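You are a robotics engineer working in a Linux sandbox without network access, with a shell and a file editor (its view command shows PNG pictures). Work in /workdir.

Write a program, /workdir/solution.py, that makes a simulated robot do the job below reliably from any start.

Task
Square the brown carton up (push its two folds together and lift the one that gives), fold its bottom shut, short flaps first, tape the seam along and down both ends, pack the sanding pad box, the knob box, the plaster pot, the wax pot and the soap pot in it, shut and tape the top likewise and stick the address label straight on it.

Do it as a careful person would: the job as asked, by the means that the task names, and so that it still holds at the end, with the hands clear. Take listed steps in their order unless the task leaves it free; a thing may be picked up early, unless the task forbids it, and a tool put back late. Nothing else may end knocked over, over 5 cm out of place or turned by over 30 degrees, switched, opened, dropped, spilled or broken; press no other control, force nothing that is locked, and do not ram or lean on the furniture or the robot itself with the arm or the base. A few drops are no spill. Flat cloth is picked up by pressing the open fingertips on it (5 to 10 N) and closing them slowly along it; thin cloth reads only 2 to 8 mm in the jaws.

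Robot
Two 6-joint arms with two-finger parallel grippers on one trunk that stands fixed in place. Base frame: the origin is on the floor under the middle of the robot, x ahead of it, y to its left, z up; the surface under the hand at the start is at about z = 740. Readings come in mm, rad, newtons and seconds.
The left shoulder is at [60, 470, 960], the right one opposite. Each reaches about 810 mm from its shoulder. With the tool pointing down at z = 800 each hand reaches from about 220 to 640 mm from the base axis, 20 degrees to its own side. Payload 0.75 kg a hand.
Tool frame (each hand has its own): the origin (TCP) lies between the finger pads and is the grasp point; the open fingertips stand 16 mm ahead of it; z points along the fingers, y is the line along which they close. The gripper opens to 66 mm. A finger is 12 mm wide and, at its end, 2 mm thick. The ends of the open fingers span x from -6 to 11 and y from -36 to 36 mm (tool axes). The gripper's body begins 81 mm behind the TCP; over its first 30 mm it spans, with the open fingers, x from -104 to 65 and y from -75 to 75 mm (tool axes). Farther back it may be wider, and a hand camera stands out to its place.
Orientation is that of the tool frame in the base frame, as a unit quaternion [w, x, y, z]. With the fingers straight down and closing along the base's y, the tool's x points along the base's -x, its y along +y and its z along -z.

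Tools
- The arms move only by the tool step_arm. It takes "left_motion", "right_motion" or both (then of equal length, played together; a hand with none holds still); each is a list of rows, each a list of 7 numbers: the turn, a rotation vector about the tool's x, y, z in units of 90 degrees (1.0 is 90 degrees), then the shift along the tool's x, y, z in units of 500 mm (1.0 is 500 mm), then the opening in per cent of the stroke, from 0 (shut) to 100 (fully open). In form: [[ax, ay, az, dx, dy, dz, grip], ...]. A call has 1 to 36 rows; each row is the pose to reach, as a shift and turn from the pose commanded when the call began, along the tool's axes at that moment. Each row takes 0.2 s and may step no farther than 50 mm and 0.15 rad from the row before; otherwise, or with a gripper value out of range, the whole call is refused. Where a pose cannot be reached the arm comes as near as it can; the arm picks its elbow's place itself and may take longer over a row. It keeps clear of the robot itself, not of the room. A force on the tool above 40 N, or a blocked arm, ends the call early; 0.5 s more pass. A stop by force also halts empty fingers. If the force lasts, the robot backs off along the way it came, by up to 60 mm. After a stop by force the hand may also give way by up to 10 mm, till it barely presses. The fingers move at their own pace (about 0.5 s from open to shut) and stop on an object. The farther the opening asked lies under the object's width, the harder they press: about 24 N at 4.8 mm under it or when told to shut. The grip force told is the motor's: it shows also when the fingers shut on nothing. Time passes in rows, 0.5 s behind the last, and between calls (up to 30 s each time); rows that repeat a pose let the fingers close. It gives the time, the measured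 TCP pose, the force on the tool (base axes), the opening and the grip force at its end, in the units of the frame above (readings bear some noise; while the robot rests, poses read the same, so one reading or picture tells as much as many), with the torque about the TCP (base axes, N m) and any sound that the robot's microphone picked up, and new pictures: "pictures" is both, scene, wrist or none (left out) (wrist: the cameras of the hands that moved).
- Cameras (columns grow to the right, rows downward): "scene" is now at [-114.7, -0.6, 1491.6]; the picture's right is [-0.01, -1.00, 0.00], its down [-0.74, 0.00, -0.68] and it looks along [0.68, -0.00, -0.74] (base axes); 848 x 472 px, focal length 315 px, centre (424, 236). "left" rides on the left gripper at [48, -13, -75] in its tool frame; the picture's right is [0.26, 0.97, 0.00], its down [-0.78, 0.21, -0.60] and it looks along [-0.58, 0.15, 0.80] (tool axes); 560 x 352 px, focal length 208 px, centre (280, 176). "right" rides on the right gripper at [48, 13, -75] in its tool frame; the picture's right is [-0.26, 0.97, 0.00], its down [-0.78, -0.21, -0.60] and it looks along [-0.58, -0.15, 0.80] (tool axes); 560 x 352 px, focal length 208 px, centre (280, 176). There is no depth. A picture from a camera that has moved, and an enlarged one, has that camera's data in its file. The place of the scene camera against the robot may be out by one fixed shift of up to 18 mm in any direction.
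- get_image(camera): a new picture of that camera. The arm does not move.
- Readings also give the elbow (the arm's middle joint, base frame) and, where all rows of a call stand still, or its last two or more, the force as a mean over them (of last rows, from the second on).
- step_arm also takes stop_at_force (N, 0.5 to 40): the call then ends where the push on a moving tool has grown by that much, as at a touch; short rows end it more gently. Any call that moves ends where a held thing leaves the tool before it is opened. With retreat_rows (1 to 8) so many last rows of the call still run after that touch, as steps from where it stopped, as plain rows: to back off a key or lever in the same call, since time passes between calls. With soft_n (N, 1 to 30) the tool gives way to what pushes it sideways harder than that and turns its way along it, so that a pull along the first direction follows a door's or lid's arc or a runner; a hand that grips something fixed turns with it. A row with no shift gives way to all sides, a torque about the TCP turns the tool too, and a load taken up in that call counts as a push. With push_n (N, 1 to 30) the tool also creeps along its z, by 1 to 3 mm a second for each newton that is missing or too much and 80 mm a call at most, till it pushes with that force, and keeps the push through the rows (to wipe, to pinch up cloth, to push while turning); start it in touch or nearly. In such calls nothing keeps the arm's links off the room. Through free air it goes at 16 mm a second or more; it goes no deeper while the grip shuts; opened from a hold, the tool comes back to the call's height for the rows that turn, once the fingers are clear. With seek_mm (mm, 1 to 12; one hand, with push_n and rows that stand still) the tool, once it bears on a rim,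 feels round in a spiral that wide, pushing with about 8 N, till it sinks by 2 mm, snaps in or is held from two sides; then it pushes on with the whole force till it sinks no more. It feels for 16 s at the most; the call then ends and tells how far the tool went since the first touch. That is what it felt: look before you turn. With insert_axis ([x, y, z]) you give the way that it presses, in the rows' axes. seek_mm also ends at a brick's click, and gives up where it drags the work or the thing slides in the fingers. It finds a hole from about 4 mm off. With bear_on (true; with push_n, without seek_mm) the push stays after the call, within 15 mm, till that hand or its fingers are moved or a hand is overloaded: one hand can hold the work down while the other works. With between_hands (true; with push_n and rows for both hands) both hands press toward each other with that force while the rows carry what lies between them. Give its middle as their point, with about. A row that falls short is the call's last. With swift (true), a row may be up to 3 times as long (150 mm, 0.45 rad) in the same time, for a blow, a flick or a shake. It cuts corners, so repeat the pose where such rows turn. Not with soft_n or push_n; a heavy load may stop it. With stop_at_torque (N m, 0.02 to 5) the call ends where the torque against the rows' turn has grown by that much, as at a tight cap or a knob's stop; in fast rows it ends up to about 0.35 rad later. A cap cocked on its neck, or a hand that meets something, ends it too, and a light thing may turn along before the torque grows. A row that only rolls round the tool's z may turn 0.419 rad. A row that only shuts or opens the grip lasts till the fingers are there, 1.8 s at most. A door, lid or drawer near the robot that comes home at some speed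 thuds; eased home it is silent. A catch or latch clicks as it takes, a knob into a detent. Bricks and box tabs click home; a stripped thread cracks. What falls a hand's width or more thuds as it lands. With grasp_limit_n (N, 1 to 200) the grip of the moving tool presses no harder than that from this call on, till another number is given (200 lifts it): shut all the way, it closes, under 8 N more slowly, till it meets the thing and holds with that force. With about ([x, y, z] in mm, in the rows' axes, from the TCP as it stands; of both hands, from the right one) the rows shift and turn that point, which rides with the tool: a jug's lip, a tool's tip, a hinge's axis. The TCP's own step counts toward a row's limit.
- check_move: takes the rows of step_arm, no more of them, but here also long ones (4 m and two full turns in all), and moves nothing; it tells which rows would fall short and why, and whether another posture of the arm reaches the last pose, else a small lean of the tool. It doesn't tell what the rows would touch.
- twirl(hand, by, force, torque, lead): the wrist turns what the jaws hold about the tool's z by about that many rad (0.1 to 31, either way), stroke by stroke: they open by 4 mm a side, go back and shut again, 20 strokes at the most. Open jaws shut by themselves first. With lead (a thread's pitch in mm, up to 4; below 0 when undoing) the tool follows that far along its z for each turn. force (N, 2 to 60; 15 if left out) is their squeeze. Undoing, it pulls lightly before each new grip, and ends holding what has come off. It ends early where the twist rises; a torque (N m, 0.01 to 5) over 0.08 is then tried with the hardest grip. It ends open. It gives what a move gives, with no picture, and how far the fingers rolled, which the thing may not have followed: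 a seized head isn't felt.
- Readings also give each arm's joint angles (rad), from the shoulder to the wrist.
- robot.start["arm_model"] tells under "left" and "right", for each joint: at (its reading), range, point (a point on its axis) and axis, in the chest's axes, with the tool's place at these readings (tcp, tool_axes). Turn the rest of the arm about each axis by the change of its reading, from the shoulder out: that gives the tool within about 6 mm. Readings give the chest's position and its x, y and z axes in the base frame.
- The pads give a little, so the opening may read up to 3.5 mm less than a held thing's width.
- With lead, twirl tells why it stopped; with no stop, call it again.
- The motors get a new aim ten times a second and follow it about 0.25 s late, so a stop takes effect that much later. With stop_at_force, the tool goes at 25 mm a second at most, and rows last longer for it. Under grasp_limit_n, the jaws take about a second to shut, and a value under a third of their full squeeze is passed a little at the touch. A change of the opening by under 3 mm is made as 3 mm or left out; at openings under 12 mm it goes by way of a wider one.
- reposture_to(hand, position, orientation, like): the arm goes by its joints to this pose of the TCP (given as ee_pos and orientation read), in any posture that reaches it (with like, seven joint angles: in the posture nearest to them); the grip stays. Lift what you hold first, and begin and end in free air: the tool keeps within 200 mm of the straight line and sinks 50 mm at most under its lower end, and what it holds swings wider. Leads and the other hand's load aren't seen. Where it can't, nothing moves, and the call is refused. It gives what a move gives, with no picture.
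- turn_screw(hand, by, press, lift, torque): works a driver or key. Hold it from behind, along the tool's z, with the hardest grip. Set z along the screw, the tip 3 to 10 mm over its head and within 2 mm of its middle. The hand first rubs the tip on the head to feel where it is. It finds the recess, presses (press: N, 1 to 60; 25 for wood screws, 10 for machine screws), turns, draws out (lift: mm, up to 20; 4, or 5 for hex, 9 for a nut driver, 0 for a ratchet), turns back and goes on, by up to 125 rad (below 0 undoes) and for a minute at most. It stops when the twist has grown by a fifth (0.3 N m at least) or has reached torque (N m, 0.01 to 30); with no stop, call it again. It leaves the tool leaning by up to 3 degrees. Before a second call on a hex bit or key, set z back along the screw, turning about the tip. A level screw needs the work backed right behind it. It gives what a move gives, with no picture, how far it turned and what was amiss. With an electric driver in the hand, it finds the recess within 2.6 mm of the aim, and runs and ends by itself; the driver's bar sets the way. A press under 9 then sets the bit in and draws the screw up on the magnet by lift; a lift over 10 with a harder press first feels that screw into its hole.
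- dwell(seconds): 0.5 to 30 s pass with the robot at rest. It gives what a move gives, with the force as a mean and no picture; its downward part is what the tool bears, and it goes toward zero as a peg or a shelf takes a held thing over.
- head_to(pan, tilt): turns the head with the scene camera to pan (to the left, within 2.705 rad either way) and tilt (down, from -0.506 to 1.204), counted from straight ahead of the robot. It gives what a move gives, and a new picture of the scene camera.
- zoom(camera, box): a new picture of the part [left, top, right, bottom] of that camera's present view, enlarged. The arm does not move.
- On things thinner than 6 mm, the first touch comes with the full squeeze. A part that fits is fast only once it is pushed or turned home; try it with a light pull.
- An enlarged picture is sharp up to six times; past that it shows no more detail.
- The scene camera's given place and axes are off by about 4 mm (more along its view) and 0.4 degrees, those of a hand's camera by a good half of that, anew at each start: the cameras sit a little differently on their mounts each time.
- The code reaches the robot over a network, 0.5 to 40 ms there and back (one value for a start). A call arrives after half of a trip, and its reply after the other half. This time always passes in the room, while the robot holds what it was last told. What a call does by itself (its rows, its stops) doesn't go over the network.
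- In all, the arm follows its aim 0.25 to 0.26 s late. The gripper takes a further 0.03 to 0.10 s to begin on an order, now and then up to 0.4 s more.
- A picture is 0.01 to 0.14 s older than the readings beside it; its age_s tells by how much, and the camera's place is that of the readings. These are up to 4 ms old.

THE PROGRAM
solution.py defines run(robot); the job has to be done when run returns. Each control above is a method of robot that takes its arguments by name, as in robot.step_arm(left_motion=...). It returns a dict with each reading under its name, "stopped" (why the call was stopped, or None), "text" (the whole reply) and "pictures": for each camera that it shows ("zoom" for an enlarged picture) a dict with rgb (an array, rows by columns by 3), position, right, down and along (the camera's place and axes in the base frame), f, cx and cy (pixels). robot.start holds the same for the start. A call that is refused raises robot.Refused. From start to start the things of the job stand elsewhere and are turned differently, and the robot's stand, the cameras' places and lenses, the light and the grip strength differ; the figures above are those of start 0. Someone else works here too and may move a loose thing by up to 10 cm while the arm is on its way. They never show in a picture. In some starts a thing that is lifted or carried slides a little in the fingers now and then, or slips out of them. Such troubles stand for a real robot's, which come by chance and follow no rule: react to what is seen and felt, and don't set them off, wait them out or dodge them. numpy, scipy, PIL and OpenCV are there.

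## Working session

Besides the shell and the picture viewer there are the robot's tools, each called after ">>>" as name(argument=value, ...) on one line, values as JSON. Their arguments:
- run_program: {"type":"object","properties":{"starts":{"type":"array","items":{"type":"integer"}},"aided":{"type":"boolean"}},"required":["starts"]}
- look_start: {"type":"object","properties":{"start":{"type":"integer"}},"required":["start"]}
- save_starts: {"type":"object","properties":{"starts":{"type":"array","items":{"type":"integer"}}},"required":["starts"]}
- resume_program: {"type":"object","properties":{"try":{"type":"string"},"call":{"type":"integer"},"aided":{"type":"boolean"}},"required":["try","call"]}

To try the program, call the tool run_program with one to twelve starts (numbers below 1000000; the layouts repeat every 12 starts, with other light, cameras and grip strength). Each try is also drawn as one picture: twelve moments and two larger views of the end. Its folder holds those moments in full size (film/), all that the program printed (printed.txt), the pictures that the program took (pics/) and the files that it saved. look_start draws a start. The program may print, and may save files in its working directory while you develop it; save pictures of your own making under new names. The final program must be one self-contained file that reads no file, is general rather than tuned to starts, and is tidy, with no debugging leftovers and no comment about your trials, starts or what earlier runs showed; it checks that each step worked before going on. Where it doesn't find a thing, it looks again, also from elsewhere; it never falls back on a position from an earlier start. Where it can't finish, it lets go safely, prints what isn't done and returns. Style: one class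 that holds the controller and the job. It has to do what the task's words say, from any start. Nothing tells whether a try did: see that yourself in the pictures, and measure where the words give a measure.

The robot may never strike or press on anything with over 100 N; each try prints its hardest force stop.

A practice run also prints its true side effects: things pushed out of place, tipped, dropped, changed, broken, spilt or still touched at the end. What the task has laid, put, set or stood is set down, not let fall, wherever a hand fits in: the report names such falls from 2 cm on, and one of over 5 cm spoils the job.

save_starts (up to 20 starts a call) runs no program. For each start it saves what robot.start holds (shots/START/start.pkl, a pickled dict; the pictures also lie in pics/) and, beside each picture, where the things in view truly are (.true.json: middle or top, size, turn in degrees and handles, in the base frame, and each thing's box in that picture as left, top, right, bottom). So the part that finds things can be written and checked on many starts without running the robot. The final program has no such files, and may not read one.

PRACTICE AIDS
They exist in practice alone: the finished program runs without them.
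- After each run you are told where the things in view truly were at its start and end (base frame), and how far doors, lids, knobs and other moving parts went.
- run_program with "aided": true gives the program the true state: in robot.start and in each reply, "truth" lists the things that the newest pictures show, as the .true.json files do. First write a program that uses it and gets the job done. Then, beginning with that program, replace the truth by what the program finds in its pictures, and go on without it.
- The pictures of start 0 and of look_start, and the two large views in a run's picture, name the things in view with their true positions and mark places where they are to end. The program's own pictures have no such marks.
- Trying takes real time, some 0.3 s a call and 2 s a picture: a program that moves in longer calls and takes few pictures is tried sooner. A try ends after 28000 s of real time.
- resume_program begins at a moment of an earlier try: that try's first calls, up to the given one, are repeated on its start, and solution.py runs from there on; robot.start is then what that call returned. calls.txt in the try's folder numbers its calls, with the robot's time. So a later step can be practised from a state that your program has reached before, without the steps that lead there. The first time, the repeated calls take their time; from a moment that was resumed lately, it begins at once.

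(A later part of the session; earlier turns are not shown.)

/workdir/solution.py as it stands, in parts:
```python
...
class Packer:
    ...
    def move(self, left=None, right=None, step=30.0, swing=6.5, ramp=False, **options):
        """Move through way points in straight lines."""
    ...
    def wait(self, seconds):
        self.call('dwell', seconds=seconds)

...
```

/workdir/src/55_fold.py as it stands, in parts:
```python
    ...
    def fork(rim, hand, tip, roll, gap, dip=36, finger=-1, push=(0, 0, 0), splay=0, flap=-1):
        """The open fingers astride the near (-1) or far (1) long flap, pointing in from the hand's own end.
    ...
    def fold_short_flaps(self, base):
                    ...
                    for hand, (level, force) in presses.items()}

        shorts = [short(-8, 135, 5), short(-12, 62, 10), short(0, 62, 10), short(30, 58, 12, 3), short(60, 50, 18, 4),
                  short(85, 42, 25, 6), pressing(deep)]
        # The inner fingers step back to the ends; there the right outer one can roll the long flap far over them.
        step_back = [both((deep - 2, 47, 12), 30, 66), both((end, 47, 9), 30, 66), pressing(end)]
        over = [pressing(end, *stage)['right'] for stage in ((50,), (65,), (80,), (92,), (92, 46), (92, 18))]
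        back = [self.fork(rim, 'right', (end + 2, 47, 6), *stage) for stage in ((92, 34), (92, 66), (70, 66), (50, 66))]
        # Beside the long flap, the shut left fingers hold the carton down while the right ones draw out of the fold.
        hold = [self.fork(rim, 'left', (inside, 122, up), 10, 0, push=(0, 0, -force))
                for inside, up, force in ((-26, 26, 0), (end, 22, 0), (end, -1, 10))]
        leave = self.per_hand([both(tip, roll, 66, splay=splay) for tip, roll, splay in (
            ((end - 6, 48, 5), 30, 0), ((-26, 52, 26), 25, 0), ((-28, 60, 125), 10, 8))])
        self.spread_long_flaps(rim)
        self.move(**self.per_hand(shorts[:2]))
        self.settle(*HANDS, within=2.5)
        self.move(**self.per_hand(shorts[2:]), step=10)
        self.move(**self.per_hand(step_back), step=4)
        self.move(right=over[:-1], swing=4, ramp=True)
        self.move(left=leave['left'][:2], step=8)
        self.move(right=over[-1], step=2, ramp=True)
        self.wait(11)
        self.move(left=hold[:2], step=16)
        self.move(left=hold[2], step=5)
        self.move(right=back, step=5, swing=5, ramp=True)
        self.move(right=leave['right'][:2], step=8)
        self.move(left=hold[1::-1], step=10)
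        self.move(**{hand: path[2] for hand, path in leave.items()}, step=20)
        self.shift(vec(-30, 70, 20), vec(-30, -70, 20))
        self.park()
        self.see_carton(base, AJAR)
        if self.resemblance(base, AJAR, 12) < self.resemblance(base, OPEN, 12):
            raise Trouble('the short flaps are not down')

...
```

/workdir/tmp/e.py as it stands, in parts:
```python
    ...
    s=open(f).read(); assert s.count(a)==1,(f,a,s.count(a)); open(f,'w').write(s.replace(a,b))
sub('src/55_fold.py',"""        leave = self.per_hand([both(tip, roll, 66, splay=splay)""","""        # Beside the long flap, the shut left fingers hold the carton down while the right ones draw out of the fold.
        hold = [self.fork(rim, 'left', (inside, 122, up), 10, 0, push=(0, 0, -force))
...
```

```bash
cd /workdir && cp tmp/final_079.py solution.py; for d in runs/081_*; do echo $d; grep -A40 "step 4" $d/log.txt | grep -v "^ *check" | tail -13 | cut -c1-190; done
```

```text
runs/081_start105
[128] fold_short_flaps:36 | l(-137,-60,222) e(3,2,-1)0d F(2,-6,-2) w66 || (340,-118,876)-41/90 bb-1.4 fb65 ft1.7 lb88 lw91 rb105
[130] fold_short_flaps:37 | r(84,-39,190) e(-8,5,0)3d F(-8,-1,17) w26 || (343,-116,876)-42/90 bb-1.4 fb78 lb89 lw92 rb105
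[133] fold_short_flaps:39 | l(-102,41,207) e(-0,5,-1)0d F(-4,4,0) w0 || (343,-115,876)-42/90 bb-1.4 fb78 lb89 lw92 rb105
[135] fold_short_flaps:40 | l(-99,40,185) e(1,3,-0)1d F(2,-2,9) w0 || (343,-115,876)-42/90 bb-1.4 fb78 lb106 lw92 rb105
[137] fold_short_flaps:41 | r(80,-58,214) e(-0,2,1)0d F(9,4,1) w66 || (349,-107,877)-37/90 bb-1.4 fb44 lb112 lw88 rb84
[139] fold_short_flaps:42 | r(138,-62,224) e(1,0,1)0d F(-11,-3,-2) w66 || (349,-106,877)-37/90 bb-1.4 bt2.5 fb44 lb113 lw88 rb84
[141] fold_short_flaps:43 | l(-145,40,214) e(2,2,2)0d F(3,-6,-0) w0 || (347,-105,876)-37/90 bb-1.4 fb43 lb97 lw88 rb84
[143] fold_short_flaps:44 | l(-141,-54,313) e(1,2,-3)1d F(-2,5,-1) w66 | r(137,-57,313) e(-2,2,-3)0d F(4,2,-2) w66 || (347,-105,876)-37/90 bb-1.4 fb43 lb97 lw88 rb84
[145] fold_short_flaps:45 | l(-207,-21,338) e(0,-1,2)1d F(0,-6,-0) w66 | r(161,-130,338) e(-1,-1,2)0d F(9,2,2) w66 || (347,-105,876)-37/90 bb-1.4 fb43 lb97 lw88 rb84
[148] see carton (404,-31)-35.8 0.47  | true (402,-38)-37.0
[149] resemblance 0.46
[150] resemblance 0.23
== saved c4 at call 150 t 274.4 wall 539
runs/081_start107
[122] fold_short_flaps:36 | l(-136,-60,224) e(3,1,1)0d F(2,-7,-2) w66 || (340,-114,876)-39/90 bb-1.4 fb64 lb88 lw90 rb105
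[124] fold_short_flaps:37 | r(84,-39,190) e(-8,5,-0)3d F(-8,-2,15) w26 || (343,-112,876)-40/90 bb-1.4 fb78 lb89 lw92 rb105
[127] fold_short_flaps:39 | l(-100,40,209) e(0,4,1)0d F(-3,5,0) w0 || (343,-111,876)-40/90 bb-1.4 fb78 lb89 lw92 rb105
[129] fold_short_flaps:40 | l(-98,40,185) e(2,2,-0)1d F(1,-3,6) w0 || (343,-111,876)-40/90 bb-1.4 fb78 lb108 lw92 rb105
[131] fold_short_flaps:41 | r(80,-58,213) e(-1,1,1)0d F(7,4,-0) w66 || (350,-104,877)-36/90 bb-1.4 fb44 lb110 lw88 rb84
[133] fold_short_flaps:42 | r(136,-63,226) e(-1,2,2)1d F(-12,-4,-1) w66 || (350,-104,877)-36/90 bb-1.4 fb44 lb111 lw88 rb84
[135] fold_short_flaps:43 | l(-144,40,216) e(3,1,4)1d F(3,-6,-2) w0 || (350,-104,876)-36/90 bb-1.4 fb43 lb89 lw88 rb84
[137] fold_short_flaps:44 | l(-141,-54,313) e(1,3,-3)1d F(-1,6,-3) w66 | r(138,-59,315) e(-3,-0,-0)0d F(-2,0,-3) w66 || (350,-104,876)-36/90 bb-1.4 fb43 lb89 lw88 rb84
[139] fold_short_flaps:45 | l(-209,-20,338) e(0,2,2)1d F(-0,-5,1) w66 | r(163,-130,336) e(1,-1,1)1d F(11,3,2) w66 || (350,-104,876)-36/90 bb-1.4 fb43 lb89 lw88 rb84
[142] see carton (402,-36)-36.2 0.46  | true (404,-36)-36.0
[143] resemblance 0.48
[144] resemblance 0.32
== saved c4 at call 144 t 266.2 wall 519
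runs/081_start112
[114] fold_short_flaps:36 | l(-136,-61,223) e(2,-0,-0)0d F(2,-5,-3) w66 || (346,-117,876)-38/90 bb-1.4 fb66 lb89 lw89 rb105
[116] fold_short_flaps:37 | r(85,-38,191) e(-6,5,1)3d F(-7,-1,14) w25 || (348,-115,876)-39/90 bb-1.4 fb79 lb89 lw90 rb105
[119] fold_short_flaps:39 | l(-98,39,209) e(1,2,1)0d F(-3,4,-0) w0 || (348,-115,876)-39/90 bb-1.4 fb79 lb89 lw90 rb105
[121] fold_short_flaps:40 | l(-97,39,184) e(2,2,-1)1d F(2,-2,8) w0 || (348,-115,876)-39/90 bb-1.4 fb79 lb110 lw90 rb105
[123] fold_short_flaps:41 | r(80,-59,214) e(-1,1,2)0d F(11,5,1) w66 || (351,-111,876)-37/90 bb-1.3 fb45 lb113 lw89 rb86
[125] fold_short_flaps:42 | r(136,-63,226) e(-2,1,2)0d F(-12,-4,-2) w66 || (351,-111,876)-37/90 bb-1.3 bt1.4 fb45 lb113 lw88 rb85
[127] fold_short_flaps:43 | l(-144,38,216) e(2,-0,3)1d F(2,-5,-1) w0 || (346,-105,876)-36/90 bb-1.3 fb44 lb95 lw88 rb84
[129] fold_short_flaps:44 | l(-141,-56,314) e(-0,1,-2)0d F(0,7,-2) w66 | r(139,-56,316) e(-0,1,-0)1d F(1,1,-2) w66 || (346,-105,876)-36/90 bb-1.3 fb44 lb95 lw88 rb84
[131] fold_short_flaps:45 | l(-208,-22,337) e(-2,-1,1)1d F(0,-5,2) w66 | r(161,-130,338) e(1,-1,2)1d F(10,2,2) w66 || (346,-105,876)-36/90 bb-1.3 fb44 lb95 lw88 rb84
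[134] see carton (398,-31)-36.3 0.45  | true (400,-36)-36.0
[135] resemblance 0.45
[136] resemblance 0.29
== saved c4 at call 136 t 250.4 wall 494
runs/081_start114
[125] fold_short_flaps:36 | l(-136,-59,222) e(4,2,-1)1d F(2,-6,-2) w66 || (333,-114,876)-40/90 bb-1.4 fb66 lb88 lw91 rb105
[127] fold_short_flaps:37 | r(86,-39,189) e(-6,4,-1)3d F(-8,-0,18) w24 || (335,-112,876)-41/90 bb-1.4 fb79 ft1.4 lb89 lw92 rb105
[130] fold_short_flaps:39 | l(-100,41,206) e(1,4,-2)0d F(-3,4,-1) w0 || (335,-112,876)-41/90 bb-1.4 fb79 lb89 lw92 rb105
[132] fold_short_flaps:40 | l(-96,41,186) e(3,2,1)1d F(2,-3,8) w0 || (335,-112,876)-41/90 bb-1.4 fb79 lb104 lw92 rb105
[134] fold_short_flaps:41 | r(80,-58,211) e(-0,2,-1)0d F(10,5,1) w66 || (337,-110,876)-41/90 bb-1.4 fb46 lb113 lw92 rb88
[136] fold_short_flaps:42 | r(137,-64,223) e(-1,-0,-1)0d F(-11,-3,-2) w66 || (339,-107,877)-39/90 bb-1.4 bt1.4 fb45 lb113 lw90 rb86
[138] fold_short_flaps:43 | l(-144,41,214) e(4,1,2)1d F(4,-5,-1) w0 || (341,-103,876)-37/90 bb-1.4 fb44 lb89 lw88 rb85
[140] fold_short_flaps:44 | l(-142,-54,310) e(1,3,-5)1d F(-0,6,-3) w66 | r(141,-57,311) e(0,-1,-4)1d F(-1,1,-3) w66 || (341,-103,876)-37/90 bb-1.4 fb44 lb89 lw88 rb85
[142] fold_short_flaps:45 | l(-207,-22,335) e(-0,-0,-0)0d F(1,-4,2) w66 | r(162,-130,335) e(1,-1,-1)0d F(10,2,2) w66 || (341,-103,876)-37/90 bb-1.4 fb44 lb89 lw88 rb85
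[145] see carton (399,-34)-36.4 0.50  | true (396,-36)-37.0
[146] resemblance 0.51
[147] resemblance 0.27
== saved c4 at call 147 t 269.8 wall 505
runs/081_start5
[130] fold_short_flaps:36 | l(-137,-61,223) e(1,1,-1)0d F(1,-7,-0) w66 || (335,-116,876)-40/90 bb-1.4 fb66 lb88 lw91 rb105
[132] fold_short_flaps:37 | r(84,-37,190) e(-7,6,0)3d F(-9,-0,15) w26 || (337,-114,876)-41/90 bb-1.4 fb78 ft1.1 lb89 lw92 rb105
[135] fold_short_flaps:39 | l(-100,39,208) e(-0,3,-0)0d F(-3,5,-0) w0 || (337,-114,876)-41/90 bb-1.4 fb78 lb89 lw92 rb105
[137] fold_short_flaps:40 | l(-96,37,192) e(1,-1,7)1d F(-0,-1,14) w0 || (337,-114,876)-41/90 bb-1.4 fb78 lb89 lw92 rb105
[139] fold_short_flaps:41 | r(79,-58,213) e(-1,2,0)0d F(9,5,-0) w66 || (341,-108,876)-38/90 bb-1.4 fb45 lb113 lw89 rb86
[141] fold_short_flaps:42 | r(135,-62,225) e(-1,2,2)0d F(-12,-4,-2) w66 || (343,-106,877)-37/90 bb-1.4 bt1.6 fb44 lb113 lw88 rb85
[143] fold_short_flaps:43 | l(-145,38,215) e(1,0,3)1d F(2,-6,-1) w0 || (343,-104,876)-36/90 bb-1.4 fb43 lb95 lw88 rb84
[145] fold_short_flaps:44 | l(-143,-56,312) e(-2,2,-4)1d F(-1,5,-2) w66 | r(138,-55,315) e(-0,3,-1)1d F(0,-0,-3) w66 || (343,-104,876)-36/90 bb-1.4 fb43 lb95 lw88 rb84
[147] fold_short_flaps:45 | l(-208,-23,337) e(-2,-1,1)1d F(1,-6,2) w66 | r(160,-128,337) e(0,2,1)1d F(10,3,2) w66 || (343,-104,876)-36/90 bb-1.4 fb43 lb95 lw88 rb84
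[150] see carton (404,-34)-35.9 0.47  | true (398,-36)-36.0
[151] resemblance 0.46
[152] resemblance 0.27
== saved c4 at call 152 t 270.8 wall 507
runs/081_start8
[127] fold_short_flaps:36 | l(-137,-64,222) e(0,-2,-1)0d F(1,-7,-1) w66 || (335,-117,877)-41/90 bb-1.3 fb65 ft1.7 lb87 lw92 rb102
[129] fold_short_flaps:37 | r(88,-40,188) e(-5,2,-2)2d F(-7,-1,15) w24 || (336,-117,876)-41/90 bb-1.3 fb79 ft1.1 lb89 lw92 rb102
[132] fold_short_flaps:39 | l(-100,38,206) e(-1,2,-2)0d F(-2,5,0) w0 || (337,-117,876)-41/90 bb-1.3 fb79 lb89 lw92 rb102
[134] fold_short_flaps:40 | l(-97,39,183) e(2,1,-1)1d F(2,-2,9) w0 || (337,-117,876)-41/90 bb-1.3 fb79 lb112 lw92 rb102
[136] fold_short_flaps:41 | r(83,-59,211) e(1,-1,-1)1d F(9,5,-1) w66 || (337,-121,877)-35/90 bb-1.3 bt-1.2 fb46 lb114 lw92 rb89
[138] fold_short_flaps:42 | r(137,-63,223) e(-0,0,-0)1d F(-11,-4,-1) w66 || (337,-121,877)-35/90 bb-1.3 fb46 lb114 lw92 rb89
[140] fold_short_flaps:43 | l(-144,38,214) e(2,-1,2)1d F(4,-5,-1) w0 || (330,-115,876)-35/90 bb-1.3 fb44 lb88 lw89 rb86
[142] fold_short_flaps:44 | l(-141,-56,312) e(-0,1,-4)1d F(0,6,-2) w66 | r(141,-56,317) e(1,0,2)0d F(-3,-0,-4) w66 || (330,-115,876)-35/90 bb-1.3 fb44 lb88 lw89 rb86
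[144] fold_short_flaps:45 | l(-208,-23,336) e(-1,0,1)1d F(0,-7,1) w66 | r(167,-127,336) e(5,-1,0)1d F(11,2,1) w66 || (330,-115,876)-35/90 bb-1.3 fb44 lb88 lw89 rb86
[147] see carton (381,-42)-34.4 0.51  | true (382,-45)-35.0
[148] resemblance 0.51
[149] resemblance 0.34
== saved c4 at call 149 t 275.7 wall 543
```

```bash
cd /workdir; for d in runs/07[4-7]_*; do [ -f $d/log.txt ] && echo $d $(grep -o "fold_short_flaps:4[0-9].*" $d/log.txt | grep -o "|| .*" | awk 'NR>0{a[NR]=$0} END{print a[NR]}' | cut -c1-90); done | head -40; echo; grep -h "shut_long_flaps" runs/07[3-7]_*/log.txt | grep -o "lw[0-9]*" | sort | uniq -c; grep -h "fold_short_flaps" runs/0[67]*/log.txt | grep "fb4[0-9]\|ft4[0-9]" | grep -o "lw[0-9]*" | sort | uniq -c; grep -h "fold_short_flaps" runs/0[67]*/log.txt | grep "fb4[0-9]" | grep -o "lb[0-9]*" | sort | uniq -c
```

```text
runs/074_start29
runs/074_start31
runs/074_start35
runs/074_start36
runs/074_start39
runs/074_start40
runs/074_start42
runs/074_start46
runs/074_start47
runs/074_start49
runs/075_start29
runs/075_start31
runs/075_start35
runs/075_start36
runs/075_start39
runs/075_start40
runs/075_start42
runs/075_start49
runs/076_start29
runs/076_start31
runs/076_start35
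runs/076_start36
runs/076_start38
runs/076_start39
runs/076_start40
runs/076_start42
runs/076_start44
runs/076_start45
runs/076_start46
runs/076_start49
runs/077_start50
runs/077_start51
runs/077_start52
runs/077_start53
runs/077_start54
runs/077_start55
runs/077_start56
runs/077_start57
runs/077_start58
runs/077_start59

     38 lw88
      9 lw89
    163 lw90
     55 lw91
     52 lw92
      4 lw91
    102 lw92
     53 lb84
     47 lb85
      7 lb86
```

```bash
cd /workdir && python - <<'EOF'
def sub(f,a,b):
    s=open(f).read(); assert s.count(a)==1,(f,a,s.count(a)); open(f,'w').write(s.replace(a,b))
sub('src/55_fold.py',"""        # Beside the long flap, the shut left fingers hold the carton down while the right ones draw out of the fold.
        hold = [self.fork(rim, 'left', (inside, 122, up), 10, 0, push=(0, 0, -force))
                for inside, up, force in ((-26, 26, 0), (end, 22, 0), (end, -1, 10))]
""","""        # Just over the rim, the shut left fingers keep the carton from tipping as the right ones leave the fold.
        guard = [self.fork(rim, 'left', (inside, 122, up), 10, 0) for inside, up in ((-26, 26), (end, 22), (end, 4))]
""")
sub('src/55_fold.py',"""        self.wait(11)
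        self.move(left=hold[:2], step=16)
        self.move(left=hold[2], step=5)
""","""        self.wait(12)
        self.move(left=guard, step=12)
""")
sub('src/55_fold.py',"left=hold[1::-1], step=10","left=guard[1::-1], step=12")
EOF
dev/mk.sh && cp -r src tmp/src_082 && cp solution.py tmp/final_082.py && diff tmp/final_079.py solution.py; awk 'length>120' solution.py | wc -l; timeout 100 python dev/dry.py 2 | grep -v deck | cut -c1-140
```

```text
1171a1172,1173
>         # Just over the rim, the shut left fingers keep the carton from tipping as the right ones leave the fold.
>         guard = [self.fork(rim, 'left', (inside, 122, up), 10, 0) for inside, up in ((-26, 26), (end, 22), (end, 4))]
1182c1184,1185
<         self.wait(15)
---
>         self.wait(12)
>         self.move(left=guard, step=12)
1184a1188
>         self.move(left=guard[1::-1], step=12)
1422c1426
<     def set_back(self, path):
---
>     def set_back(self, approach, grasp, leave):
1424,1425c1428,1429
<         self.enter(left=path)
<         self.move(left=Way(path[1].p + 10 * Z, path[1].R), step=15)
---
>         self.enter(left=approach)
>         self.move(left=approach[1:] + [Way(grasp.p + 10 * Z, grasp.R)], step=15)
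1427c1431
<         self.move(left=path[1], step=3)
---
>         self.move(left=grasp, step=3)
1430c1434
<         self.move(left=path[2:])
---
>         self.move(left=leave)
1462,1463c1466,1469
<         self.load('left', lambda: self.set_back([high, grasp, before, above]))
<         self.move(left=[high] + self.carry(high, inside[0]))
---
>         risen, over = self.carry(high, inside[0])
>         self.load('left', lambda: self.set_back([risen, high], grasp, [before, above]))
>         self.move(left=[high, risen, over])
>         self.settle('left', within=4)
1601c1607,1609
<                 self.move(**{hand: [Way(back), Way(vec(*back[:2], max(back[2], TABLE + 350)))]}, step=15)
---
>                 self.move(**{hand: Way(back)}, step=15)
>                 for height in np.arange(TABLE + 350, back[2], -45)[::-1]:   # as far up as the arm reaches
>                     self.move(**{hand: Way(vec(*back[:2], height))}, step=15)
0
2    goal [436. 116.] -96 t 901 calls 326
bottom shut_long_flaps:1223 HANDS 2:14
ad box pack:1461 left soap pot 2:-0
he top shut_long_flaps:1223 HANDS 2:14
```

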